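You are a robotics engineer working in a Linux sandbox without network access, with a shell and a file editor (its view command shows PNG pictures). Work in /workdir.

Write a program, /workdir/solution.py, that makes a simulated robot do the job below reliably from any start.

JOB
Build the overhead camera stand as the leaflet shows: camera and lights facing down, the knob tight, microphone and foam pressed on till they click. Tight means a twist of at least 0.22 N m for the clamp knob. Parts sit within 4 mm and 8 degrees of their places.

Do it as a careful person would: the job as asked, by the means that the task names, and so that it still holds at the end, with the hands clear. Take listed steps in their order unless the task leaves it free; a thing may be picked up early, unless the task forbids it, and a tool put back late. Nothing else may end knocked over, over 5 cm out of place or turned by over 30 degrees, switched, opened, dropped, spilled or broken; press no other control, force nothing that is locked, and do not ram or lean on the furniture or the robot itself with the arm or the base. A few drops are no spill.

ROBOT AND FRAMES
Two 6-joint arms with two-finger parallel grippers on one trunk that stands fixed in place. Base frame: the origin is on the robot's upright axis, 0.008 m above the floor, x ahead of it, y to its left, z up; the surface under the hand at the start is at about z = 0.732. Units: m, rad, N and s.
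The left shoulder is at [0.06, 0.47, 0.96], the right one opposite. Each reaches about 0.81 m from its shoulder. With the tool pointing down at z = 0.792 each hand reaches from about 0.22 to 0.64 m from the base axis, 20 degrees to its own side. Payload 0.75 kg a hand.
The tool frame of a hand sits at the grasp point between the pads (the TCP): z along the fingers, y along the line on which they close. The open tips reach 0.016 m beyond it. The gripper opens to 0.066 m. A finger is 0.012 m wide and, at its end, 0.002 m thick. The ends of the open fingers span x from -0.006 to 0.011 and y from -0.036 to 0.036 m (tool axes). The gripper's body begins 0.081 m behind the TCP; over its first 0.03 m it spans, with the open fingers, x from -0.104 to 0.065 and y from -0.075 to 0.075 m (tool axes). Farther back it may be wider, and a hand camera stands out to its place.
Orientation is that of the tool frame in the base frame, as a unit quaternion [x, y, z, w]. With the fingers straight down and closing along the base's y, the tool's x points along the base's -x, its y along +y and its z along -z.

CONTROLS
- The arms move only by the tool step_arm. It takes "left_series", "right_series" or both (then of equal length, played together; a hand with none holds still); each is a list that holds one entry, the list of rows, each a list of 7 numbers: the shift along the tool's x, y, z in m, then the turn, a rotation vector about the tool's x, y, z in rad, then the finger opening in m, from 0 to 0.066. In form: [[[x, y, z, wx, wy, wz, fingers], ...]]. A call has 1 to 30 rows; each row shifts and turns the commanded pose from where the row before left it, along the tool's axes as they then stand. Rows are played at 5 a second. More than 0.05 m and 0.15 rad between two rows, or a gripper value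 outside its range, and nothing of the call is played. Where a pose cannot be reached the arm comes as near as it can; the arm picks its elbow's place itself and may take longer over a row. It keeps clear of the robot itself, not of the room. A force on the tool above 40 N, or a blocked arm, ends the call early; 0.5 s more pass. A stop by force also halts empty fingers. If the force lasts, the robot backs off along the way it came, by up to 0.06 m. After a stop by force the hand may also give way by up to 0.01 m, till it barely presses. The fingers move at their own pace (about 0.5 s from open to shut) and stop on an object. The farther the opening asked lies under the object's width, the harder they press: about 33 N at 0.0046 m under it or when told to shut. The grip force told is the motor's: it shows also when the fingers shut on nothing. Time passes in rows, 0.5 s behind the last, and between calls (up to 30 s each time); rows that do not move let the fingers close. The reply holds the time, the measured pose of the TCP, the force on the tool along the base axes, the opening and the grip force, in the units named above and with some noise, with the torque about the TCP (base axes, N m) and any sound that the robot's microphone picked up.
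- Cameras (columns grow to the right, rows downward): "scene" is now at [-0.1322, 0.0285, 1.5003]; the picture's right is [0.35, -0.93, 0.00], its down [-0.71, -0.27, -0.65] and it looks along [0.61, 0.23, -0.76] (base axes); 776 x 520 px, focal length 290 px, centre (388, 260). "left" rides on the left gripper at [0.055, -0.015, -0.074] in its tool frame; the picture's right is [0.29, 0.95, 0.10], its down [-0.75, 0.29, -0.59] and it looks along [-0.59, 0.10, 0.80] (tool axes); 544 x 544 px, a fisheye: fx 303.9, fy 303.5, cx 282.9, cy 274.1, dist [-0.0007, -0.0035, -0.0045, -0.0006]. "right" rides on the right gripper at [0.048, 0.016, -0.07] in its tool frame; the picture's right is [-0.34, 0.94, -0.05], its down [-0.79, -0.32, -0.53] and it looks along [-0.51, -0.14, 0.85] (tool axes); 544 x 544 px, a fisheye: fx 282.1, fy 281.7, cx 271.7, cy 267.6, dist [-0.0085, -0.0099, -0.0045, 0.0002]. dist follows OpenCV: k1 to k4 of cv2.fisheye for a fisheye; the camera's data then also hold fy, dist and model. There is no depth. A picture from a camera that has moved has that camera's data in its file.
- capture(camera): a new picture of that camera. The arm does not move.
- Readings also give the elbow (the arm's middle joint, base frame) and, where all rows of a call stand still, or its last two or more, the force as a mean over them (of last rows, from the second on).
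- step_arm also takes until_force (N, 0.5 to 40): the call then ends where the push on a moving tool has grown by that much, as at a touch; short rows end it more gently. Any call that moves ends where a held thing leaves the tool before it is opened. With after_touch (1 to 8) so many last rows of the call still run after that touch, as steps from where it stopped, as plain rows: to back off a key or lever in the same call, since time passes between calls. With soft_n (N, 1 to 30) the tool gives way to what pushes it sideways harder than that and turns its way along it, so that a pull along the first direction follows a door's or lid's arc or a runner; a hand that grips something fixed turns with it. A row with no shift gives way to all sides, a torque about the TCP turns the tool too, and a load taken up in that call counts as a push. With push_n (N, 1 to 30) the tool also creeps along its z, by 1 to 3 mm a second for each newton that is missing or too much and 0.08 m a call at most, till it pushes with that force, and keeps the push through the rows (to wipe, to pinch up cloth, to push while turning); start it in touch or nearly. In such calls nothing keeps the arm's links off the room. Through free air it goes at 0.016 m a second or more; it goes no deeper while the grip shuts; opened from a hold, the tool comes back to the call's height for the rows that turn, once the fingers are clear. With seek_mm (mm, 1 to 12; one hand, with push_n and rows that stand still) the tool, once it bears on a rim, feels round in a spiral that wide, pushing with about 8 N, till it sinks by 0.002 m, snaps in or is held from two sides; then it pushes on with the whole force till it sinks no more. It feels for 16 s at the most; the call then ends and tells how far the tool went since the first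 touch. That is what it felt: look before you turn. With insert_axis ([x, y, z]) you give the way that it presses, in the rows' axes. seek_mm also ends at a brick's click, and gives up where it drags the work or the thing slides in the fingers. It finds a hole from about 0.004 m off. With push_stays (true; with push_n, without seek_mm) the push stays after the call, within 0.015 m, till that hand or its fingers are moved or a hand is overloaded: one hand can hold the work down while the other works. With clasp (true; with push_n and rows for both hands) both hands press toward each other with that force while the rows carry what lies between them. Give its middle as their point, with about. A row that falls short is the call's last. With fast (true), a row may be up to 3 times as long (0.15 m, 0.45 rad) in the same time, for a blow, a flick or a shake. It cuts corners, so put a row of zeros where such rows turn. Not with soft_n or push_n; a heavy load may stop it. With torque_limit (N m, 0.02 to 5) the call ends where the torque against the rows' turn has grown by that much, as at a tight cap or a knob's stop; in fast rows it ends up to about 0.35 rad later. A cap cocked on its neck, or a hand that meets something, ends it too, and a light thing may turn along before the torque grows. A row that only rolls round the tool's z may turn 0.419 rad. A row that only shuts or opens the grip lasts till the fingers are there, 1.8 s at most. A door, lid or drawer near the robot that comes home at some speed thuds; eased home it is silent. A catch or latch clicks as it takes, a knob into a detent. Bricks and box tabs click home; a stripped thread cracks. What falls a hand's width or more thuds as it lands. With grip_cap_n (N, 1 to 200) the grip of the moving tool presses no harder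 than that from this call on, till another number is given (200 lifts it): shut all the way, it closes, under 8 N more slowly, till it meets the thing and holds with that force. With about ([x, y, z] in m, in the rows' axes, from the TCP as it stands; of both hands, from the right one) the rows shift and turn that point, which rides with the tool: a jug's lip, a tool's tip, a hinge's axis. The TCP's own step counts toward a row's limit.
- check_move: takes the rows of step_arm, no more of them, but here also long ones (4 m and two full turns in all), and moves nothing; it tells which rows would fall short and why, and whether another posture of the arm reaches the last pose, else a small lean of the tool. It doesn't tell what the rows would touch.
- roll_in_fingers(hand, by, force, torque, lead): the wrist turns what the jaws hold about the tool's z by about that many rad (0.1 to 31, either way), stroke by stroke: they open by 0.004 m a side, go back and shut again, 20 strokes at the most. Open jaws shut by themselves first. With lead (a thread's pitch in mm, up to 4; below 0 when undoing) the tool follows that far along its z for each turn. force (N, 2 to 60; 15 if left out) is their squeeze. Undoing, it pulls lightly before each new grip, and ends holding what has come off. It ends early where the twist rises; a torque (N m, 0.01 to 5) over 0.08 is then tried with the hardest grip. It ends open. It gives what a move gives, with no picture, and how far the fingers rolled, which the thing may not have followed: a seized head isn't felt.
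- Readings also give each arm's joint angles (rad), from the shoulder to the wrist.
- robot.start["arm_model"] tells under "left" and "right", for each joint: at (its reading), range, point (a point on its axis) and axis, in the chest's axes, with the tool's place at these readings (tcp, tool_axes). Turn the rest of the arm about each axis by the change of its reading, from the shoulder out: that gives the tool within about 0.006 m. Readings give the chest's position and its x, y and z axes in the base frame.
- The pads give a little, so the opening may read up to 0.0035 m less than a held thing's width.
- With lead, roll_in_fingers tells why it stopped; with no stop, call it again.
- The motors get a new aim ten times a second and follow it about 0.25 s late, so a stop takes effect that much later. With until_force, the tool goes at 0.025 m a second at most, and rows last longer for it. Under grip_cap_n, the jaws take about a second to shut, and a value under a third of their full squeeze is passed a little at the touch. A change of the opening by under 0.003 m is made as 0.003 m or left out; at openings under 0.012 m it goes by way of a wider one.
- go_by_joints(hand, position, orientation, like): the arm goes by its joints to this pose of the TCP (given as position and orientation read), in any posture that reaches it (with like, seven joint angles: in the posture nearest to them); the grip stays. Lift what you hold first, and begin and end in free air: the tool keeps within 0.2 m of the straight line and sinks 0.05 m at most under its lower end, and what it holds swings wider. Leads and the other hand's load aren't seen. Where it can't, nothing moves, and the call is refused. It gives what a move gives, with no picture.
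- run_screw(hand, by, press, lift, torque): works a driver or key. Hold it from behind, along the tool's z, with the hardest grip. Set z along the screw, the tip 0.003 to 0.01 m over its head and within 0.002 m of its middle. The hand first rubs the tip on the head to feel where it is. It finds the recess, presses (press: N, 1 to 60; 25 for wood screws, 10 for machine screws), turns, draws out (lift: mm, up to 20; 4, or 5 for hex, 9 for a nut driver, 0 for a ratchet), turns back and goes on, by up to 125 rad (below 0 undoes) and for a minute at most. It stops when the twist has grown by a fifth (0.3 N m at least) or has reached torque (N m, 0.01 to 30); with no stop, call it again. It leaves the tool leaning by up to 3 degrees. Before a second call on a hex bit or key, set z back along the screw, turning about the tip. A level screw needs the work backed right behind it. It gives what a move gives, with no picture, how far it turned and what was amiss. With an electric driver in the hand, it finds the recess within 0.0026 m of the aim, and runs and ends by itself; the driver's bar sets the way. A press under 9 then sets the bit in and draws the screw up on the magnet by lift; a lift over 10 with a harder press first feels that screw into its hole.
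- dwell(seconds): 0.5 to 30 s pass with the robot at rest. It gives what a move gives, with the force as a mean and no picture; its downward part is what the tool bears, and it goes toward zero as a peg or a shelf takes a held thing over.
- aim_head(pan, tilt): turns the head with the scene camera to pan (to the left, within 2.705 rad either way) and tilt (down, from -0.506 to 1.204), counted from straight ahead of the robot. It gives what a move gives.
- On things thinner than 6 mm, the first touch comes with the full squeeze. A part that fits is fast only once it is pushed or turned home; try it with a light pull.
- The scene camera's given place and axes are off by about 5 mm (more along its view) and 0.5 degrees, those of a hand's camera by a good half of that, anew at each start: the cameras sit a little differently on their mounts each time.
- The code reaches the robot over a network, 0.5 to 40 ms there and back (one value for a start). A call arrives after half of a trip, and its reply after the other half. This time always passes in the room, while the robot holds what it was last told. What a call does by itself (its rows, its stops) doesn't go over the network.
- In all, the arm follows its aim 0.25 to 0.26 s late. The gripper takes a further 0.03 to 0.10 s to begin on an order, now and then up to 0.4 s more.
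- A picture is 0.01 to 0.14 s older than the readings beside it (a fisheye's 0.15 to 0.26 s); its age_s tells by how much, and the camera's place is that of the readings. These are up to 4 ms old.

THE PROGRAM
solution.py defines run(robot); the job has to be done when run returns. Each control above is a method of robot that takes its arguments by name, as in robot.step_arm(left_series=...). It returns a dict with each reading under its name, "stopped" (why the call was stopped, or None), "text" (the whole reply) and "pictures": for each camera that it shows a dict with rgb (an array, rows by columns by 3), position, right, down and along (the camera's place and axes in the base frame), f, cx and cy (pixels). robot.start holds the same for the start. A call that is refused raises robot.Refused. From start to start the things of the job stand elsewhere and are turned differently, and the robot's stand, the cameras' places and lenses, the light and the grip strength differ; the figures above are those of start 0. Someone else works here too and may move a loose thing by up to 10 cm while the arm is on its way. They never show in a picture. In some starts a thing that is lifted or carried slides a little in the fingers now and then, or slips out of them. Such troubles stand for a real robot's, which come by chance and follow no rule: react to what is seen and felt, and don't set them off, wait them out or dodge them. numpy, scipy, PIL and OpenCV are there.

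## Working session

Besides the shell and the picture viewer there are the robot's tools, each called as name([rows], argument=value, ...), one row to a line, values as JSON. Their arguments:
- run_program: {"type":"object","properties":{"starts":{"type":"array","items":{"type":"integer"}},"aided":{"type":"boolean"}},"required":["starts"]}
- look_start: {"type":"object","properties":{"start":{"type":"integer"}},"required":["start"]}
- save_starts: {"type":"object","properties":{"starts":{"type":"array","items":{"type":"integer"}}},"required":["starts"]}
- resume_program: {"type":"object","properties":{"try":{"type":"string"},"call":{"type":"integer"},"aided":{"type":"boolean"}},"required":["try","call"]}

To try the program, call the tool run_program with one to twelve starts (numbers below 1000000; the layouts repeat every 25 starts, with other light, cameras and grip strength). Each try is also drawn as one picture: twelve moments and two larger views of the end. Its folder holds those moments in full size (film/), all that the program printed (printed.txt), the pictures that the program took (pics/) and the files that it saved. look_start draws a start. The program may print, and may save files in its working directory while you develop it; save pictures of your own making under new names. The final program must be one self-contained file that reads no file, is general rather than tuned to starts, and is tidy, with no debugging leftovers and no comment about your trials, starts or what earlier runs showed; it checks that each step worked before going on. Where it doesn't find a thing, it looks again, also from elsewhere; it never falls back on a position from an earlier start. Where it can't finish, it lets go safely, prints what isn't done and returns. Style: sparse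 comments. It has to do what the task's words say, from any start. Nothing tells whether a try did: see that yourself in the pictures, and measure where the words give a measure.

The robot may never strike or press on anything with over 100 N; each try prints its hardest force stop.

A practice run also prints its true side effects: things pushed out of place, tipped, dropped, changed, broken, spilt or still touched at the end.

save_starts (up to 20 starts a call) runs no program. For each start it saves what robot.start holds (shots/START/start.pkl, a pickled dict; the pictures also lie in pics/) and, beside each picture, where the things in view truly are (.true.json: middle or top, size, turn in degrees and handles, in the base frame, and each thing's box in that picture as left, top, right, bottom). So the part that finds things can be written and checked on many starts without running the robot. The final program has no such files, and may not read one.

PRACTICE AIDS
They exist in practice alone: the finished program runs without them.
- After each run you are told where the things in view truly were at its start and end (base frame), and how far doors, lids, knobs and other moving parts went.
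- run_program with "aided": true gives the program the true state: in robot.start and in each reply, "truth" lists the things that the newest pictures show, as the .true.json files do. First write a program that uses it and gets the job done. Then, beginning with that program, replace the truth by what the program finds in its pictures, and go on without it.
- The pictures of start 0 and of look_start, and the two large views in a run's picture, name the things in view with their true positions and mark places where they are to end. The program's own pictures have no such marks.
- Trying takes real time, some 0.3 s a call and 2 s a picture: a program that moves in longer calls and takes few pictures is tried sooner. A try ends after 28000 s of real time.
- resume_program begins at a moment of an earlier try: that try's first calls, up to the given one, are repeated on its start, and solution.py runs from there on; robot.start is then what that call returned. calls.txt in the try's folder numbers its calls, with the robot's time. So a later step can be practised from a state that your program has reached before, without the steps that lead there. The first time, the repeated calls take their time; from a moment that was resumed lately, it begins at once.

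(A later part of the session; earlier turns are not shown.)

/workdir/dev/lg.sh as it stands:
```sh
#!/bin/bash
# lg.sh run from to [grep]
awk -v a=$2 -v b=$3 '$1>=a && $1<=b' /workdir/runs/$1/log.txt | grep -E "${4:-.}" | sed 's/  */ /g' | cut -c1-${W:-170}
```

```bash
cd /workdir && python3 dev/sum.py '043*' | cut -c1-260; grep -n "EVENT" runs/043_start168/log.txt | head; grep "=====" runs/043_start168/log.txt | head -30
```

```text
150: post@139x1 clea@212 yoke@238x2 spac@310x2 boom@382x2 wash@452x1 knob@512x1 tigh@569 batt@729x1 weig@795[816 badclose] @820x1 came@887x3 firs@979x1 seco@1040x1 micr@1113x1[1166 snap] foam@1172x1[1218 snap] END@1248 t 1900 cpu 242
152: post@73 @106x1 yoke@165x2 spac@248x2 boom@321x2 wash@385x2 knob@459x1 tigh@521 batt@909[937 SLIP] @941x1 weig@1005x1 came@1064x1 firs@1130x1 seco@1190x2 micr@1304x1[1363 snap]F21 foam@1369x1[1426 snap] END@1470 t 2204 cpu 239
155: post@63 @98x1 yoke@169x2 spac@247 @302x2 boom@388 @427x2 wash@507x1 knob@564x1 tigh@619 batt@1044x2 weig@1117x1 came@1185x1 firs@1249x1 seco@1308x1 micr@1408x1[1465 snap]F21 foam@1471x1[1521 snap] END@1565 t 2386 cpu 285
156: post@69 @106x1 yoke@168 @207x2 spac@287x2 boom@368[383 gone] @385 @424 @463x2 wash@542x2 knob@617x1 tigh@678 batt@1197 @1236x1 weig@1303x1 came@1367x1 firs@1429x2 seco@1504x1 micr@1584x1[1648 snap] foam@1654x1[1703 snap] END@1733 t 2679 cpu 386
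158: post@117x1 yoke@178x2 spac@256x2 boom@333 @368x2 wash@439x1 knob@498x1 tigh@555 batt@769x3 weig@862x1 came@926x1 firs@988x1 seco@1046 @1108x1 micr@1213x1[1266 snap] foam@1272x1[1326 snap] END@1370 t 2236 cpu 307
161: post@67[82 gone] @84 @128x15[505 noin] @534x1 yoke@622x2 spac@688x2 boom@771x2 wash@829x1 knob@890x1 tigh@947 batt@1286x1 weig@1340x2 came@1416x1 firs@1478x1 seco@1546x1 micr@1658 @1691x1[1743 snap] foam@1749 @1784x1[1831 snap] END@1903 t 2804 cpu 348
165: post@61x1 yoke@118x2 spac@199x2 boom@281x2 wash@347x1 knob@407x2 tigh@485 batt@808x1 weig@872x2 came@954 @1001x1 firs@1061x1 seco@1123x1 micr@1214x1[1269 snap] foam@1275x1[1331 snap] END@1375 t 2032 cpu 217
166: post@65x2 yoke@134x2 spac@207x2 boom@275x2 wash@352x1 knob@414x1 tigh@466 batt@704x1 weig@756x1 came@822x1 firs@875x1 seco@935x1 micr@1035x1[1091 snap] foam@1097x1[1151 snap] END@1196 t 1782 cpu 209
167: post@59 @97x2 yoke@174x2 spac@255x2 boom@336 @373x2 wash@449x1 knob@513x1 tigh@570 batt@913x1 weig@972x1 came@1030x1 firs@1111x1 seco@1178x1 micr@1286x1[1343 snap] foam@1356x2[1425 snap] END@1469 t 2286 cpu 357
168: post@75[102 the fingers don't get round ] @105x2 yoke@201[225 SLIP] @229x2 spac@307x2 boom@374 @415x2 wash@480x1 knob@532x1 tigh@596 batt@799 @836x1 weig@891x1 came@952x1 firs@1008x1 seco@1062x1[1109 thud;1110 thud, thud, thud;1112 thud;1113 thud;1115 thu
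170: post@69[101 shifted] @106 @117x1 yoke@185[217 SLIP] @221x2 spac@305 @343x2 boom@422x2 wash@498x1 knob@557x1 tigh@618 batt@1117x1 weig@1182 @1221x1 came@1291x1 firs@1349 @1390x1 seco@1451x2 micr@1548[1563 gone] @1565x1[1644 snap]F21 foam@1650[1667 gone] @1
171: post@75x1 clea@145 yoke@176x2 spac@247x2 boom@316x2 wash@386x1 knob@448x1 tigh@508 batt@707x1 weig@767x1 came@827 @869x2 firs@948x1 seco@1011[1035 SLIP+thud] @1039 @1084 @1127x1 micr@1230[1243 gone] @1245x1[1301 snap] foam@1307x1[1360 snap] END@1394 t 225
184:225 EVENT None stopped in row 6 (left hand): the held thing left the tool; the commanded pose is now the measured one
1074:1109 EVENT thud None
1076:1110 EVENT thud, thud, thud None
1085:1112 EVENT thud None
1086:1113 EVENT thud None
1087:1115 EVENT thud None
1108:1120 EVENT thud None
75 ===== post t 129 cpu 32
105 ===== post t 172 cpu 36
201 ===== yoke t 305 cpu 47
229 ===== yoke t 349 cpu 57
307 ===== spacer t 448 cpu 74
374 ===== boom t 547 cpu 87
415 ===== boom t 663 cpu 139
480 ===== washer t 748 cpu 157
532 ===== knob t 818 cpu 166
596 ===== tighten t 905 cpu 173
799 ===== battery t 1294 cpu 178
836 ===== battery t 1365 cpu 195
891 ===== weight t 1447 cpu 210
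952 ===== camera t 1541 cpu 220
1008 ===== first light t 1622 cpu 231
1062 ===== second light t 1706 cpu 247
1142 ===== second light t 1835 cpu 259
1458 ===== weight t 2419 cpu 402
1468 ===== weight t 2448 cpu 415
1478 ===== weight t 2468 cpu 424
1488 ===== weight t 2487 cpu 432
1498 ===== weight t 2506 cpu 441
1508 ===== weight t 2526 cpu 450
1518 ===== weight t 2545 cpu 459
1528 ===== weight t 2563 cpu 468
1538 ===== weight t 2583 cpu 477
1548 ===== weight t 2602 cpu 486
1558 ===== weight t 2620 cpu 495
1568 ===== weight t 2639 cpu 504
1578 ===== weight t 2658 cpu 513
```

```bash
cd /workdir && W=200 dev/lg.sh 043_start168 1040 1116 | grep -v -E 'board|rival' | grep -v -E 'track ok' | head -50; W=200 dev/lg.sh 043_start168 1100 1111 'see' | head -40
```

```text
1044 see 680 l camera track BAD 0.32 n212 s2 [-0.0 0.2 0.2 1.6 5.5 20.5]
1045 see 682 r post track BAD 0.76 n7 s0 [0.2 -0.2 0.3 -0.0 0.0 -0.1]
1049 l over 9.1 [0.000 0.000 0.000] [0.1 0.0 -0.8 5.2 4.0 3.1] F [2.8 -2.4 -1.6] w 36.4 
1050 l h 7.9 [-0.6 -0.7 0.6 -1.7 1.8 -4.2] F [-4.5 4.5 -1.1] w 36.4 
1051 l h 5.4 [0.0 -0.5 0.8 -2.5 -3.0 -4.5] F [-0.9 1.5 -0.3] w 36.4 
1053 see 694 l camera track BAD 0.29 n210 s2 [0.1 0.1 0.4 1.0 -0.5 21.1]
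1053 entered 0.6 4.1 0.2
1054 l h 1.2 [-0.2 0.3 -0.7 1.7 -2.3 -2.9] F [1.1 -0.3 1.3] w 36.4 
1056 see 701 l camera track BAD 0.35 n213 s5 [0.1 0.1 0.5 1.8 -7.3 20.8]
1056 entered 0.2 1.7 0.2
1061 see 709 l camera track BAD 0.38 n236 s2 [-0.3 0.1 -0.1 6.6 8.2 3.3]
1062 see 712 r post track BAD 0.82 n7 s0 [0.3 -0.2 0.3 -0.1 0.1 -0.6]
1062 see 720 r camera track BAD 0.96 n9 s0 [0.2 -0.1 0.0 0.6 -0.3 -5.6]
1062 misfit first light 0.8 0.2 0.3
1062 misfit first light 0.8 0.2 0.3
1062 ===== second light t 1706 cpu 247
1069 see 722 l second light recognise foot 7 ok 0.90 n122 s0 [-0.7 -0.2 -0.1 4.5 6.8 -1.0]
1073 see 724 l second light dispute 0.00 ok 0.80 n152 s0 [-0.0 -0.0 0.0 0.7 -1.7 -2.4]
1073 misfit second light 274.5 -154.8 0.5
1073 plan second light ((left [0.417 0.502 0.741] lean 0 w 38 0) (left [0.421 0.227 0.896] lean 1 w 38 0.2))
1085 l at part [0.3 -0.2 -0.2 2.2 -0.6 3.6] F [0.200 -0.300 0.900] w 52.0 
1086 l closed 38.49 F [0.000 0.700 0.300] w 36.2 
1089 in hand vs plan [0.1 -0.0 0.2 3.9 -0.1 1.7]
1089 plan second light ((left [0.421 0.227 0.896] lean 1 w 38 0.2))
1094 see 730 l post track BAD 0.20 n9 s1 [-0.5 0.1 0.4 -0.5 -1.7 -6.0]
1101 see 737 l post track BAD 0.15 n10 s0 [-0.2 -0.0 0.4 -0.1 -0.4 -4.1]
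1102 see 748 r battery track BAD 0.60 n6 s0 [-0.1 -0.5 0.4 0.2 -0.2 -0.6]
1103 l over 9.1 [0.000 0.000 0.000] [-0.2 -0.2 -1.4 3.1 -0.8 -3.5] F [4.2 -2.4 -0.4] w 36.2 
1104 l h 8.6 [-0.0 0.3 0.1 -1.1 1.0 1.7] F [0.6 0.2 1.3] w 36.2 
1105 l h 5.4 [-0.2 0.2 0.4 -0.2 2.6 1.5] F [0.4 -0.5 1.4] w 36.2 
1107 see 755 l post track BAD 0.32 n12 s0 [-0.1 -0.1 0.4 0.1 0.2 -1.5]
1107 entered 0.5 4.5 0.4
1108 l h 1.5 [-0.7 0.7 -1.2 1.9 6.8 1.3] F [-0.800 0.900 1.000] w 36.2 
1109 EVENT thud None
1109 l h -0.5 [0.6 -0.8 0.9 -0.6 3.3 2.3] F [-2.3 2.2 4.0] w 36.4 thud
1110 EVENT thud, thud, thud None
1111 see 759 l second light track BAD 0.30 n89 s0 [-0.1 -0.0 0.4 -3.9 2.3 0.0]
1111 see 761 l base track BAD 0.42 n251 s1 [0.2 -0.3 0.4 -0.4 -0.6 -0.4]
1111 see 762 l post track BAD 0.32 n12 s0 [-0.1 -0.1 0.4 0.2 0.5 -4.4]
1111 see 764 l boom track BAD 0.18 n50 s0 [0.0 -0.1 0.1 0.0 -0.2 -0.0]
1111 see 765 l camera track BAD 0.08 n66 s0 [-0.0 0.1 0.1 0.1 0.5 -0.0]
1111 entered 0.4 -1.3 0.3
1112 EVENT thud None
1113 EVENT thud None
1115 EVENT thud None
1116 see 767 l post track BAD 0.37 n7 s1 [-0.5 0.0 0.4 -0.2 -1.4 -6.1]
1116 see 769 l spacer track BAD 0.96 n9 s0 [-0.2 -0.0 0.2 -0.1 0.1 -6.8]
1116 see 771 l camera track BAD 0.16 n96 s4 [0.2 0.3 -0.4 2.8 2.6 -8.3]
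1116 see 772 l second light track BAD 0.09 n108 s1 [0.4 -0.2 -0.1 -11.8 12.8 0.1]
1101 see 735 l second light track ok 0.81 n106 s0 [0.1 0.0 0.2 0.2 0.1 -0.0]
1101 see 736 l base track ok 0.82 n232 s0 [0.4 -0.2 0.5 -0.1 -0.1 -0.2]
1101 see 737 l post track BAD 0.15 n10 s0 [-0.2 -0.0 0.4 -0.1 -0.4 -4.1]
1101 see 738 l yoke track ok 0.84 n110 s0 [-0.1 -0.1 0.4 -1.5 0.3 0.9]
1101 see 739 l spacer track ok 0.93 n10 s0 [-0.1 -0.1 0.1 -0.4 -1.5 -1.8]
1101 see 740 l boom track ok 0.75 n69 s0 [0.1 -0.0 0.2 -1.5 2.9 -0.1]
1101 see 741 l camera track ok 0.82 n75 s0 [-0.1 -0.1 -0.1 2.4 -1.6 0.8]
1102 see 742 r base track ok 0.87 n726 s1 [-0.7 -0.7 0.7 0.2 0.1 0.0]
1102 see 743 r post track ok 0.93 n36 s0 [-0.0 -0.5 0.4 -0.0 0.1 -0.5]
1102 see 744 r yoke track ok 0.56 n202 s1 [-0.0 -0.1 -0.0 0.4 -3.1 0.6]
1102 see 745 r boom track ok 0.67 n153 s1 [-0.0 -0.5 0.3 1.9 1.4 -0.8]
1102 see 746 r washer track ok 0.51 n34 s1 [0.2 -0.6 0.4 -2.8 0.7 -1.7]
1102 see 747 r knob track ok 0.67 n165 s1 [-0.3 0.2 -0.2 3.5 -3.4 -3.2]
1102 see 748 r battery track BAD 0.60 n6 s0 [-0.1 -0.5 0.4 0.2 -0.2 -0.6]
1102 see 749 r first light track ok 0.65 n108 s2 [0.3 -0.5 -0.2 0.9 3.4 0.3]
1102 see 750 r weight track ok 0.58 n21 s0 [0.1 -0.5 -0.0 -0.2 -0.2 -0.3]
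1102 see 751 r camera track ok 0.56 n227 s1 [0.1 -0.1 0.4 0.6 -0.1 -1.3]
1102 see 752 r second light track ok 0.73 n118 s1 [0.1 -0.4 0.4 -5.4 -0.1 -0.1]
1107 see 753 l second light track ok 0.83 n106 s0 [0.1 0.0 0.1 2.9 -0.1 -0.0]
1107 see 754 l base track ok 0.84 n246 s6 [-0.5 0.4 0.6 1.1 1.0 -0.5]
1107 see 755 l post track BAD 0.32 n12 s0 [-0.1 -0.1 0.4 0.1 0.2 -1.5]
1107 see 756 l yoke track ok 0.84 n104 s1 [0.0 -0.1 0.4 -0.9 0.4 -0.3]
1107 see 757 l boom track ok 0.72 n50 s1 [0.1 -0.1 0.2 -0.0 2.2 0.6]
1107 see 758 l camera track ok 0.83 n66 s1 [0.1 -0.1 0.1 -3.1 -2.0 0.9]
1111 see 759 l second light track BAD 0.30 n89 s0 [-0.1 -0.0 0.4 -3.9 2.3 0.0]
1111 see 760 l second light rival BAD 0.25 n115 s0 [-0.4 -0.9 1.0 118.4 -127.3 -195.9]
1111 see 761 l base track BAD 0.42 n251 s1 [0.2 -0.3 0.4 -0.4 -0.6 -0.4]
1111 see 762 l post track BAD 0.32 n12 s0 [-0.1 -0.1 0.4 0.2 0.5 -4.4]
1111 see 763 l yoke track ok 0.50 n105 s6 [-0.3 -0.3 0.2 -0.5 -0.1 1.9]
1111 see 764 l boom track BAD 0.18 n50 s0 [0.0 -0.1 0.1 0.0 -0.2 -0.0]
1111 see 765 l camera track BAD 0.08 n66 s0 [-0.0 0.1 0.1 0.1 0.5 -0.0]
```

```bash
cd /workdir && for r in 031_start93 035_start93 036_start143 043_start168 043_start171 043_start150 043_start166; do echo $r; grep -E "twists|torques" runs/$r/log.txt | tail -2 | sed 's/  */ /g' | cut -c1-220; done
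```

```text
031_start93
689 twists 0.09236 (0 0 -1 0 2 -2 -2 0 1 0 1 5 0 3 16 23 26 37) F [-4.5 1.8 -0.2]
702 twists 0.09269 (0 31 47) F [-8.0 5.2 0.0]
035_start93
673 twists 0.08049 (0 2 0 1 2 4 1 0 0 3 0 1 5 1 13 38) F [1.2 0.2 4.3]
689 twists 0.08065 (0 39 48) F [-4.8 3.8 1.2]
036_start143
703 twists 0.08794 (0 0 0 0 -1 0 0 -3 3 0 -5 -2 1 0 -1 0) F [4.9 -2.9 1.2]
730 twists 0.0878 (0 -3 -1 0 -1 0 2 0 -1 3 0 4 2 10 35 44) F [4.8 -1.8 0.0]
043_start168
761 torques 0.08805 (0 0 1 0 1 2 -3 0 0 0 1 0 2 0 0 -2) F [1.9 -1.7 0.4]
790 torques 0.08959 (0 1 2 0 -3 0 0 0 -1 -1 6 0 1 6 33 41) F [-4.1 2.9 2.4]
043_start171
674 torques 0.09098 (0 -1 1 2 2 5 2 2 0 -2 2 -3 -4 -1 0 0) F [3.2 -3.5 10.3]
698 torques 0.09268 (0 -1 0 0 0 2 3 1 11 27 39 49) F [5.2 -5.7 3.9]
043_start150
699 torques 0.09066 (0 0 0 1 2 0 0 0 -1 0 0 4 -1 -2 0 2) F [2.1 -2.3 6.5]
720 torques 0.09092 (0 0 2 -3 0 5 10 2 44) F [-2.0 1.0 5.1]
043_start166
678 torques 0.07189 (0 0 0 0 -1 3 0 2) F [-5.6 3.6 0.5]
695 torques 0.07677 (0 2 2 -1 5 30 37 40) F [-5.4 4.3 0.3]
```

```bash
cd /workdir && wc -l src/*.py && cat src/j_build.py
```

```text
   128 src/a_geom.py
   142 src/b_shape.py
   245 src/c_parts.py
   190 src/d_view.py
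   226 src/e_arm.py
   256 src/f_world.py
   191 src/g_space.py
   147 src/h_plan.py
   341 src/i_find.py
   562 src/j_build.py
  2428 total


# ---------------------------------------------------------------- handling parts

TILTS = (-24, -16, -8, 8, 16, 24)


class Handler(Scout):
    """Plans the grasps for a part, picks it up, keeps an eye on it and puts it down."""

    def misfit(self, thing, spin=np.eye(4)):
        """How far a part is beside its seat, above it and turned against it."""
        seat, T = self.seat(thing) @ spin, thing.pose
        D = inv(seat) @ T @ inv(thing.nearest(seat)) @ seat
        return norm(D[:2, 3]), D[2, 3], norm(rotvec(D[:3, :3])) if thing.kind.keyed else angle(D[:3, 2], Z)

    def engaged(self, thing):
        """How far the part has to rise to be clear of its seat."""
        aside, above, _ = self.misfit(thing)
        return max(0, thing.kind.heights[0] * self.world.scale - above) if aside < 0.015 and above > -0.01 else 0

    def goals(self, thing):
        """The places at which a part may be let go: in its seat, or with one edge in it if it then tips home."""
        (rise, _, drop), seat, points = thing.kind.heights * self.world.scale, self.seat(thing), thing.shape.points
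        places = [Place(thing, seat @ S, rise, drop) for S in spins(24)[:4 if thing.kind.sides == 6 else 1]]
        for tilt in TILTS if thing.kind.tips else ():
            R = rot(tilt * DEG * X)
            T = seat @ turned(np.eye(4), R, points[(points @ R[2]).argmin()])
            places.append(Place(thing, T, rise, rise * abs(tilt) / 45, 2 + abs(tilt) / 10))
        return places

    def stops(self, thing, rests):
        """Free places on the base and the board where a part can be put down and gripped anew."""
        space, places = Space(self.world, self.arms[0], [thing], alone=True), []
        on_base = np.array([(x, y, 12) for x in (-60, 0, 60) for y in (-75, -120)]) * self.world.scale * MM
        on_board = [(x, y, 0) for x in np.arange(-0.3, 0.31, 0.02) for y in np.linspace(-0.115, 0.115, 11)]
        spots = np.vstack([apply(self.base.pose, on_base), apply(self.board.pose, on_board)])
        spots = spots[space.clearance(spots[:, None] + 0.025 * Z, 0) > 0.022]
        costs = 3.1 - 12 * sum(space.clearance(spots[:, None] + height * Z, 0) for height in (0.06, 0.15, 0.22))
        costs += 4 * norm(spots[:, :2] - [0.4, 0], axis=1) + ramp(apply(inv(self.board.pose), spots)[:, 1], -0.03, -0.13)
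        out_of_reach = np.max([norm((spots - arm.shoulder[:3, 3])[:, :2], axis=1) - 0.6 for arm in self.arms], 0).clip(0)
        corners = load_balls(thing, np.eye(4))[:, :3]
        for R in rests:
            count = 1 if abs(R[2, 2]) > 0.99 and not thing.kind.sides else 9
            for T in thing.around(np.zeros(3), spins(count)[:, :3, :3] @ R):
                T = moved(T, spots - apply(T, thing.shape.points)[:, 2].min() * Z)
                outline = apply(T, corners[::1 + len(corners) // 60])
                outline[..., 2] = spots[:, 2:] + 0.012
                free = np.where(space.clearance(outline, 0) > 0.0105, costs, np.inf)
                chosen = {*spread_out(spots, free, *((4, 0.12) if count > 1 else (30, 0.055))),
                          *spread_out(spots, free + 40 * out_of_reach, 3, 0.055)}
                places += [Place(thing, T[i], cost=costs[i]) for i in chosen]
        return places

    def plan(self, thing):
        """The stances that bring a part from where it is to its seat, if there are any."""
        def uprightness(R):
            return (R @ thing.twins[:, :3, :3])[:, 2, 2].max()

        rests, stops = sorted(thing.rests, key=lambda R: -round(uprightness(R), 1)), []
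        rests = rests[:1] + [R for R in rests[1:] if uprightness(R) > -0.5 and uprightness(thing.pose[:3, :3]) < 0.8]
        for rough, enough in ((False, 12), (False, 30), (True, np.inf)):
            planner = Planner(self.world, thing, self.goals(thing), stops, self.engaged(thing), rough)
            if planner.solve() < enough:
                break
            stops = stops or self.stops(thing, rests)
        log("plan", thing.name, [(s.arm.name, s.T[:3, 3], "lean %.0f" % (angle((s.T @ s.grasp.T)[:3, 2], -Z) / DEG), "w %.0f" % (s.grasp.width / MM), round(float(s.cost), 1)) for s in planner.stances])
        return planner.stances

    def examine(self, thing):
        """Makes sure from close by how a loose part lies, and looks for it again if it is gone."""
        distance = 0.14 + 0.7 * thing.shape.radius
        for count, (elevation, side) in enumerate(((65, 0.7), (45, -0.7), (75, -0.7), (50, 0.7))):
            if not self.find([thing]):
                break
            view = self.look(thing.middle, distance, elevation=elevation * DEG)
            self.scan(view, thing)
            if self.recognise(view, thing, thing.middle, 0.025, [thing.pose], 0.47):
                bearing = heading(thing.middle - view.pose[:3, 3]) + side
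                view = self.look(thing.middle, distance, elevation=(110 - elevation) * DEG, bearing=bearing)
                self.scan(view, thing)
                if self.track(view, thing) is not False and (count == 3 or not self.disputed(view, thing)):
                    return True
            self.world.forget(thing)
            self.scan(view)
        return False

    def approach(self, stance, T):
        self.park(self.other(stance.arm))
        self.go(stance.arm, stance.arm.joints(T, stance.q), spread=False)

    def grip(self, thing, stance):
        world, arm, grasp = self.world, stance.arm, stance.grasp

        def aim(back):
            return thing.pose @ thing.twins[stance.twin] @ grasp.T @ pose(p=-back * Z)

        thing.tried.append(grasp.T)
        thing.clicked = False
        arm.set_fingers(stance.opening)
        self.approach(stance, aim(2.2 * stance.hover))
        seen = []
        for back in (stance.hover, 0):
            world.loosen(thing, doubt_of(1.5 * MM, 0.015))
            seen.append(self.track(world.capture(arm), thing))
            if seen[-1] is False and not any(seen):
                raise Trouble(f"the {thing.name} isn't where it was")
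            arm.glide(aim(back))
        if not any(arm.settle(aim(0), PINCH, 0.7 * k * MM, k * MM, 0.015 * k, 4) for k in (1, 2.5)):
            raise Trouble(f"the fingers don't get round the {thing.name}")
        log_arm(arm, "at part", arm.error(aim(0), PINCH) * 1000)
        if self.engaged(thing):
            arm.set_fingers(0, force=5)
        arm.set_fingers(0)
        log_arm(arm, "closed", grasp.width * 1000)
        if not (0.3 if thing.kind.soft or not grasp.firm else 0.78) * grasp.width < arm.width < grasp.width + 3 * MM:
            raise Trouble(f"the fingers didn't close well on the {thing.name}")
        thing.trail.append(np.r_[thing.middle[:2], world.table_height + 0.02])
        world.put(thing, thing.pose, doubt_of(1.5 * MM, 0.03), arm)
        arm.grasp = grasp

    def lift(self, thing, height):
        arm, engaged = thing.parent, self.engaged(thing)
        arm.glide(moved(arm.pose, (engaged + height) * (self.seat(thing)[:3, 2] if engaged else Z)), free=not engaged)
        self.check_hold(thing)

    def check_hold(self, thing):
        """Sights a part in the fingers, where it may have slid or turned, and returns the view."""
        world, arm = self.world, thing.parent
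        if arm.width < 2 * MM:
            raise Trouble(f"the {thing.name} slipped out")
        view = world.capture(arm)
        world.loosen(thing, doubt_of(0.6 * MM, 0.015), apply(inv(thing.local), PINCH))
        swings = np.r_[0, np.linspace(-1.6, 1.6, 16)]
        self.track(view, thing, [turned(thing.pose, rot(a * arm.pose[:3, 1]), arm.pinch) for a in swings])
        closing = thing.local[1, :3]
        square = unit(closing.round() if thing.kind.keyed else closing * [1, 1, 0])
        if arm.grasp.firm and angle(square, closing) < 0.2:
            information = np.pad(np.eye(3) - np.outer(closing, closing), (3, 0)) / 0.02 ** 2
            world.pin(thing, np.r_[0, 0, 0, np.cross(square, closing)], information)
        return view

    def lower(self, thing, aim, goal, stride, force=5):
        """Lowers a held part step by step to the goal, or till it bears on something, and returns its height."""
        arm, wanted = thing.parent, np.inf
        while (height := -arm.error(aim(0), thing.local[:3, 3])[2]) > goal and not thing.clicked:
            if height > wanted and (arm.force[2] > force or height - wanted > (1.5 + force) * MM):
                break
            wanted = wanted - 2.5 * MM if height > wanted + 3 * MM else min(wanted - 2 * MM, max(height - stride, goal - MM))
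            arm.glide(aim(wanted), 0.03, free=False)
            log_arm(arm, "h %.1f" % (wanted / MM), arm.error(aim(wanted), thing.local[:3, 3]) * 1000)
        return height

    def release(self, thing, stance, T, parent=None):
        arm = stance.arm
        arm.relax()
        self.world.put(thing, T, doubt_of(1.5 * MM, 0.025), parent)
        arm.set_fingers(stance.opening)
        arm.glide(arm.pose @ pose(p=-2.2 * stance.hover * Z))

    def set_down(self, thing, stance):
        def aim(height):
            return moved(stance.T, height * Z) @ inv(thing.local)

        self.approach(stance, aim(stance.hover))
        self.scan(self.check_hold(thing))
        self.keep_to(stance, aim(stance.hover))
        self.lower(thing, aim, -1.5 * MM, 8 * MM, 3.5)
        self.release(thing, stance, thing.pose)

    def keep_to(self, stance, T):
        """Goes to an aim that was corrected by sight, unless it has changed too much for the plan to hold."""
        error = stance.arm.error(T, PINCH)
        if norm(error[:3]) > 0.03 or norm(error[3:]) > 0.15:
            raise Trouble(f"the {stance.arm.held.name} or its place has shifted")
        stance.arm.glide(T)

    def put_aside(self, thing, places=()):
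        """Puts a held part down at one of the places, or without them wherever it can be done."""
        thing.parent.grasp.firm = True
        for rests in (thing.rests, [(DOWN @ thing.local)[:3, :3]]):
            planner = Planner(self.world, thing, places or self.stops(thing, rests))
            if planner.solve() < np.inf:
                return self.set_down(thing, planner.stances[0])
        raise Trouble(f"there is no room to put the {thing.name} down")

    def recover(self):
        """Brings the hands into free air after a mishap, and finds out what they still hold."""
        for arm in self.arms:
            thing, arm.intent = arm.held, []
            with contextlib.suppress(Trouble):
                arm.resync()
                if thing:
                    aside, above, _ = self.misfit(thing)
                    rise, mouth, _ = thing.kind.heights
                    if aside < 0.015 and -0.01 < above < (mouth - 4 * MM if arm.width > 2 * MM else rise + 0.02):
                        self.world.put(thing, thing.pose, doubt_of(2 * MM, 0.03), self.carrier(thing))
                    elif arm.width <= 2 * MM:
                        self.world.forget(thing)
                if not arm.held and not arm.opening:
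                    arm.set_fingers(arm.width + 0.01)
                cramped = Space(self.world, arm).around_arm(arm.q) < 8 * MM
                if arm.held:
                    self.lift(thing, 0.012 * cramped)
                elif cramped:
                    arm.glide(arm.pose @ pose(p=-0.025 * Z))


# ---------------------------------------------------------------- building

LOOSE = ["battery", "weight", "camera", "first light", "second light"]
STEPS = [["post"], ["yoke"], ["spacer"], ["boom"], ["washer"], ["knob"], LOOSE, ["microphone"], ["foam"]]
PROBES = np.vstack([np.zeros((3, 3)), 0.7 * spins(6)[[0, 2, 4, 1, 3, 5], :3, 0], 1.4 * spins(12)[1::2, :3, 0]]) * MM
THREAD = 1.25 * MM / (2 * np.pi)
TIGHT = 0.4


class Insertion:
    """Sights a held part over its seat with both hands' cameras, feels it in, lets go and checks it."""

    def __init__(self, builder, thing, stance):
        self.builder, self.world, self.thing, self.stance, self.arm = builder, builder.world, thing, stance, stance.arm
        self.rise, self.drop, self.mouth = stance.place.rise, stance.place.drop, thing.kind.heights[1] * self.world.scale
        self.spin, self.aside, self.cameras = inv(builder.seat(thing)) @ stance.place.T, np.zeros(3), [self.arm]
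        self.world.put(thing, thing.pose @ inv(thing.twins[stance.twin]), doubt_of(MM, 0.02), self.arm)

    def aim(self, height):
        return self.builder.seat(self.thing) @ pose(p=self.aside + height * Z) @ self.spin @ inv(self.thing.local)

    def lower(self, goal, stride, force):
        return self.builder.lower(self.thing, self.aim, goal, stride, force)

    def watch(self):
        """Brings the other hand's camera to see the seat from a new side."""
        arm, other, last = self.arm, self.builder.other(self.arm), self.cameras[-1]
        point = apply(self.builder.seat(self.thing), self.mouth * Z)
        arm.intent = [arm.joints(T, arm.q) for T in (self.aim(self.rise / 2), self.aim(0), self.aim(0) @ pose(p=-0.045 * Z))]
        with contextlib.suppress(Trouble):
            self.builder.position(other, point, 0.13, elevation=25 * DEG, across=unit(point - last.eye(last.q)[:3, 3]))
            self.cameras = [arm, other]
        arm.intent = []

    def sight(self, needed=True):
        builder, thing = self.builder, self.thing
        builder.unsettle()
        seen = builder.sight_stand(builder.check_hold(thing))
        for view in map(self.world.capture, self.cameras[1:]):
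            seen += builder.sight_stand(view)
            builder.track(view, thing)
        if True not in seen and (needed or False in seen):
            builder.find_stand()
            raise Trouble("the stand isn't where it was")

    def sunk_below(self, height):
        self.builder.sight_stand(self.builder.check_hold(self.thing))
        aside, above, askew = self.builder.misfit(self.thing, self.spin)
        log("   entered %.1f %.1f %.1f" % (aside / MM, above / MM, askew / DEG))
        return above < height and aside < 3 * MM and askew < 5 * DEG

    def enter(self, level):
        """Probes round the aim till the part sinks past a level at which it may catch."""
        thing, arm, rim = self.thing, self.arm, level
        stiff = thing.kind.clicks or thing is self.builder.knob
        for count, self.aside in enumerate(PROBES):
            self.builder.keep_to(self.stance, self.aim(rim + 4 * MM))
            if count % 3 == 2:
                self.watch()
            self.sight()
            self.builder.keep_to(self.stance, self.aim(rim + 2.5 * MM))
            arm.settle(self.aim(rim + 2 * MM), thing.local[:3, 3], (0.35 if level == self.mouth else 1) * MM, 1.5 * MM, 0.01)
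            log_arm(arm, "over %.1f" % (rim / MM), self.aside * 1000, arm.error(self.aim(rim + 2 * MM), thing.local[:3, 3]) * 1000)
            height = self.lower(rim - 2.7 * MM, 4 * MM, 8 if stiff else 5)
            if thing.clicked or height < rim - 1.9 * MM and self.sunk_below(rim - 1.7 * MM):
                if level > self.mouth:
                    return
                self.lower(self.drop + 2 * MM, 12 * MM, 7)
                self.lower(self.drop - 0.7 * MM, 3 * MM, 3.5)
                if stiff or self.sunk_below(max(0.6 * level, level - 0.01, self.drop + MM)):
                    return
            rim = np.clip(height, rim, level + 1.5 * MM)
            arm.glide(moved(arm.pose, 6 * MM * Z), free=False)
        raise Trouble(f"the {thing.name} doesn't go in")

    def carry_out(self):
        builder, thing, stance = self.builder, self.thing, self.stance
        builder.approach(stance, self.aim(self.rise + stance.hover))
        self.sight(needed=False)
        for height in (stance.hover, 8 * MM):
            builder.keep_to(stance, self.aim(self.rise + height))
        self.watch()
        for level in sorted({self.rise, self.mouth}, reverse=True):
            self.enter(level)
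        if thing.kind.clicks:
            builder.press(thing, 3 * MM)
        rest = builder.misfit(thing)[1] if thing is builder.knob else 0
        T = builder.seat(thing) @ moved(turn(2, heading(self.spin[:3, 0])), rest * Z)
        builder.release(thing, stance, T, builder.carrier(thing))
        builder.inspect(thing, self.cameras)


class Builder(Handler):
    def __init__(self, robot):
        super().__init__(robot)
        self.knob, self.done = self.things["knob"], []

    def unsettle(self):
        """Allows for what a touch may have done to the stand."""
        self.world.loosen(self.base, doubt_of([MM, MM, 0], [0, 0, 0.008]))
        for thing in self.stand()[1:]:
            self.world.loosen(thing, doubt_of(0.15 * MM, [0.003, 0.003, 0.012]), np.zeros(3))
            change = gap(thing.pose, thing.nearest(self.seat(thing)))
            if thing.name in self.done and norm(change[:3]) < 3 * MM:
                self.world.pin(thing, change, doubt_of(1 / (0.6 * MM), 0))

    def sight_stand(self, view, leave_out=None):
        return [self.track(view, thing) for thing in self.stand() if thing is not leave_out]

    def find_stand(self):
        for distance in (0.26, 0.36):
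            view = self.look(self.base.middle, distance, elevation=45 * DEG)
            if self.recognise(view, self.base, self.base.middle, 0.11, [self.base.pose], 0.5) or self.spot_base(view):
                return

    def seated(self, thing):
        aside, above, askew = self.misfit(thing)
        log("  misfit", thing.name, "%.1f %.1f %.1f" % (aside / MM, above / MM, askew / DEG))
        return aside < 3 * MM and -4 * MM < above < (11.5 if thing is self.knob else 2.4) * MM and askew < 6 * DEG

    def placed(self, thing):
        return thing in self.stand() and self.seated(thing)

    def inspect(self, thing, cameras=()):
        """Looks at a part from two sides, and tells whether it sits in its place."""
        def views():
            yield from map(self.world.capture, cameras)
            for arm, elevation in zip(self.arms * 2, (35, 35, 65, 65)):
                with contextlib.suppress(Trouble):
                    yield self.look(thing.middle, 0.14 + 0.5 * thing.shape.radius, [arm], elevation=elevation * DEG)

        heights, seen = np.arange(0, thing.kind.heights[0] + 0.01, 0.012), []
        for view in views():
            self.unsettle()
            self.sight_stand(view, thing)
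            seen.append(self.track(view, thing, [thing.pose, *moved(self.seat(thing), heights[:, None] * Z)]))
            if seen.count(True) > 1 and self.seated(thing):
                return True
        if True not in seen and (False in seen or thing.name not in self.done):
            self.world.forget(thing)
        return self.placed(thing)

    def locate(self, thing):
        """Looks for a part on the table, and then at its seat."""
        if self.examine(thing) and not self.seated(thing):
            return
        self.world.put(thing, thing.pose if thing.known else self.seat(thing), doubt_of(2 * MM, 0.03), self.carrier(thing))
        self.inspect(thing)

    def press(self, thing, slide):
        """Presses a held part home, harder and harder till it clicks."""
        for force in thing.parent.push(() if thing.clicked else range(3, 40, 3)):
            log_arm(thing.parent, "press", np.array(self.misfit(thing)) * 1000)
            aside, above, _ = self.misfit(thing)
            if thing.clicked or force > 31:
                return
            if aside > 6 * MM or above < -slide:
                raise Trouble(f"the {thing.name} gives way without a click")

    def advance(self, thing):
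        """Takes a part one move nearer to its seat."""
        if thing.parent not in self.arms:
            stances, unpressed = self.plan(thing), self.placed(thing)
            if not stances:
                raise Trouble("no grasp brings it to its place")
            self.grip(thing, stances[0])
            if unpressed:
                self.press(thing, 8 * MM)
                self.release(thing, stances[0], thing.pose, self.carrier(thing))
                return self.inspect(thing)
            self.lift(thing, stances[0].hover)
            log("   in hand vs plan", gap(inv(thing.twins[stances[0].twin] @ stances[0].grasp.T), thing.local) * 1000)
        stances = self.plan(thing)
        if not stances:
            self.put_aside(thing)
        elif len(stances) > 1:
            self.set_down(thing, stances[0])
        else:
            Insertion(self, thing, stances[0]).carry_out()

    def mount(self, thing):
        """Brings a part to its seat, and starts over from wherever a mishap leaves it."""
        reason, patience, retries = "it didn't stay in its place", 14, 0
        while not (self.placed(thing) and thing.clicked >= thing.kind.clicks):
            if patience <= 0:
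                raise Trouble(f"the {thing.name} isn't mounted: {reason}")
            patience -= 1
            log_checkpoint(self, thing.name)
            retries = retries + 1 if thing.parent in self.arms else 0
            try:
                if retries == 2:
                    self.put_aside(thing)
                if not (thing.known and thing.parent):
                    self.locate(thing)
                if thing.known:
                    self.advance(thing)
                else:
                    reason, patience = "it can't be found", patience - 6
            except Trouble as trouble:
                reason = str(trouble)
                log("TROUBLE", reason)
                thing.tried += 2 * thing.tried[-1:]
                self.recover()
                if thing in self.stand():
                    self.inspect(thing)

    def clear_front(self):
        """Takes parts out of the gap between the robot and the stand, before the yoke and the boom narrow it."""
        yoke, boom = self.things["yoke"], self.things["boom"]
        overhang = np.vstack([apply(self.seat(part), part.shape.edges[:, :3]) for part in (yoke, boom)])

        def width_at(point):
            return norm((overhang - point)[:, :2], axis=1).min() - depth_in([DECK], point[None])[0]

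        for thing in 2 * [part for part in self.parts if part is not yoke and part.parent is None]:
            try:
                if thing.known and width_at(thing.middle) < 0.15 and self.examine(thing):
                    log_checkpoint(self, "clear " + thing.name)
                    places = [place for place in self.stops(thing, thing.rests) if width_at(place.T[:3, 3]) > 0.3]
                    planner = Planner(self.world, thing, places)
                    if planner.solve() < np.inf:
                        self.grip(thing, planner.stances[0])
                        self.lift(thing, planner.stances[0].hover)
                        self.put_aside(thing, places)
            except Trouble:
                log("TROUBLE in clearing")
                self.recover()
                self.withdraw()

    def plan_strokes(self):
        """The arm, grasp and headings with which the knob turns the farthest in one go."""
        best, centre = (0, None), pose(p=self.knob.pose[:3, 3])
        for arm, lean in itertools.product(self.arms, np.arange(-60, 61, 10) * DEG):
            grasp = pose(p=14 * MM * self.world.scale * Z) @ turn(1, lean) @ DOWN @ pose(p=-PINCH)
            yaws = np.arange(6.3, -6.3, -0.1)
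            tools = centre @ turn(2, yaws) @ grasp
            q = arm.postures(moved(tools, 0.012 * Z))[:, 0]
            good = (strain(q) < 4) & (Space(self.world, arm, [self.knob], alone=True).around_hand(tools, WIDEST) > 3 * MM)
            good[1:] &= abs(np.diff(q, axis=0)).max(1) < 0.25
            for run in np.split(np.arange(len(yaws)), np.flatnonzero(~good)):
                if len(run) > 5 and (worth := len(run) / (1 + 0.4 * strain(q[run[1:]]).mean() + abs(lean))) > best[0]:
                    best = worth, (arm, grasp, yaws[run[1:]], q[run[1:]])
        if not best[0]:
            raise Trouble("no hand can turn the knob")
        log("strokes", best[1][0].name, angle(best[1][1][:3, 2], -Z) / DEG, len(best[1][2]))
        return best[1]

    def stroke(self, arm, grasp, yaws, torques):
        """Grips the knob, turns it through the headings and tells whether it has come tight."""
        world, knob, post = self.world, self.knob, self.carrier(self.knob)

        def aim(yaw, height=0.0):
            return pose(swing(Z, post.pose[:3, 2]), knob.pose[:3, 3] + height * Z) @ turn(2, yaw) @ grasp

        view = world.capture(arm)
        self.unsettle()
        self.sight_stand(view, knob)
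        if not self.track(view, knob, knob.pose @ spins(24)[:4]) or not self.seated(knob):
            raise Trouble("the knob isn't where it was")
        arm.glide(aim(yaws[0]))
        arm.settle(aim(yaws[0]), PINCH, 0.7 * MM, 1.5 * MM, 0.015, 3)
        arm.set_fingers(0)
        log_arm(arm, "knob", arm.error(aim(yaws[0]), PINCH) * 1000)
        if not 0.024 < arm.width < 0.037:
            raise Trouble("the fingers didn't close well on the knob")
        at, rises = 0, [0]
        while at < len(yaws) - 1 and not (tight := rises[-1] > TIGHT or min(rises[-5:]) > 0.7 * TIGHT):
            at = min(at + (1 if rises[-1] > 0.15 else 4), len(yaws) - 1)
            arm.glide(aim(yaws[at], (yaws[at] - yaws[0]) * THREAD - 2 * MM), 0.06, free=False)
            torques.append((arm.torque + np.cross(arm.pose[:3, 3] - knob.middle, arm.force))[2])
            rises.append(torques[-1] - np.median(torques))
        log("   torques", np.median(torques), (np.array(rises) * 100).astype(int).tolist(), "F", arm.force * 1.0)
        arm.relax()
        arm.set_fingers(WIDEST)
        swept = yaws[at] - yaws[0]
        world.put(knob, knob.pose @ moved(turn(2, swept), swept * THREAD * Z), doubt_of(0.6 * MM, [0.01, 0.01, 0.1]), post)
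        arm.glide(aim(yaws[at], 0.012))
        if not tight:
            arm.travel(arm.postures(aim(yaws[at::-1], 0.012))[::-1][::5][::-1, 0])
        return tight

    def tighten(self):
        reason, torques = "it keeps turning", [0.07] * 5
        for _ in range(4):
            log_checkpoint(self, "tighten")
            try:
                arm, grasp, yaws, q = self.plan_strokes()
                self.park(self.other(arm))
                arm.set_fingers(WIDEST)
                self.go(arm, q[0])
                for _ in range(int(62 / np.ptp(yaws)) + 1):
                    if self.stroke(arm, grasp, yaws, torques):
                        if self.inspect(self.knob, [arm]) and self.misfit(self.knob)[1] < 3 * MM:
                            return
                        raise Trouble("it sticks before it is down")
            except Trouble as trouble:
                reason = str(trouble)
                log("TROUBLE", reason)
                self.recover()
                if not (self.knob.known and self.inspect(self.knob)):
                    self.mount(self.knob)
        raise Trouble(f"the knob isn't tight: {reason}")

    def review(self):
        """Looks over the parts that merely lie in their seats, and marks those as undone that have left them."""
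        self.park(*self.arms)
        for arm in self.arms:
            with contextlib.suppress(Trouble):
                self.position(arm, self.things["yoke"].middle, 0.22, elevation=35 * DEG)
        for thing in map(self.things.get, LOOSE):
            self.inspect(thing, self.arms)
            if not thing.known or (np.abs(self.misfit(thing)) > [5 * MM, 4 * MM, 8 * DEG]).any():
                self.done.remove(thing.name)

    def build(self):
        """Takes the leaflet's steps in their order."""
        sought = self.parts
        for steps in (STEPS[:-2], STEPS):
            for _ in range(3):
                pending = [self.things[name] for step in steps for name in step if name not in self.done]
                for thing in pending:
                    self.find(sought)
                    sought = [part for part in sought if part.known]
                    if thing.name == "yoke":
                        self.clear_front()
                    self.mount(thing)
                    if thing is self.knob:
                        self.tighten()
                    self.done.append(thing.name)
                if pending:
                    self.review()
            if len(self.done) < sum(map(len, steps)):
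                raise Trouble("parts keep leaving their seats")

    def withdraw(self):
        for arm in self.arms * 2:
            try:
                if arm.held:
                    self.put_aside(arm.held)
                self.park(arm)
            except Trouble:
                self.recover()


def run(robot):
    builder = Builder(robot)
    try:
        builder.prepare()
        builder.build()
    except Trouble as trouble:
        print(f"Stopped: {trouble}.")
    builder.withdraw()
    left = [name for step in STEPS for name in step if name not in builder.done]
    print("Not done: " + ", ".join(left) + "." if left else "The stand is built.")
```

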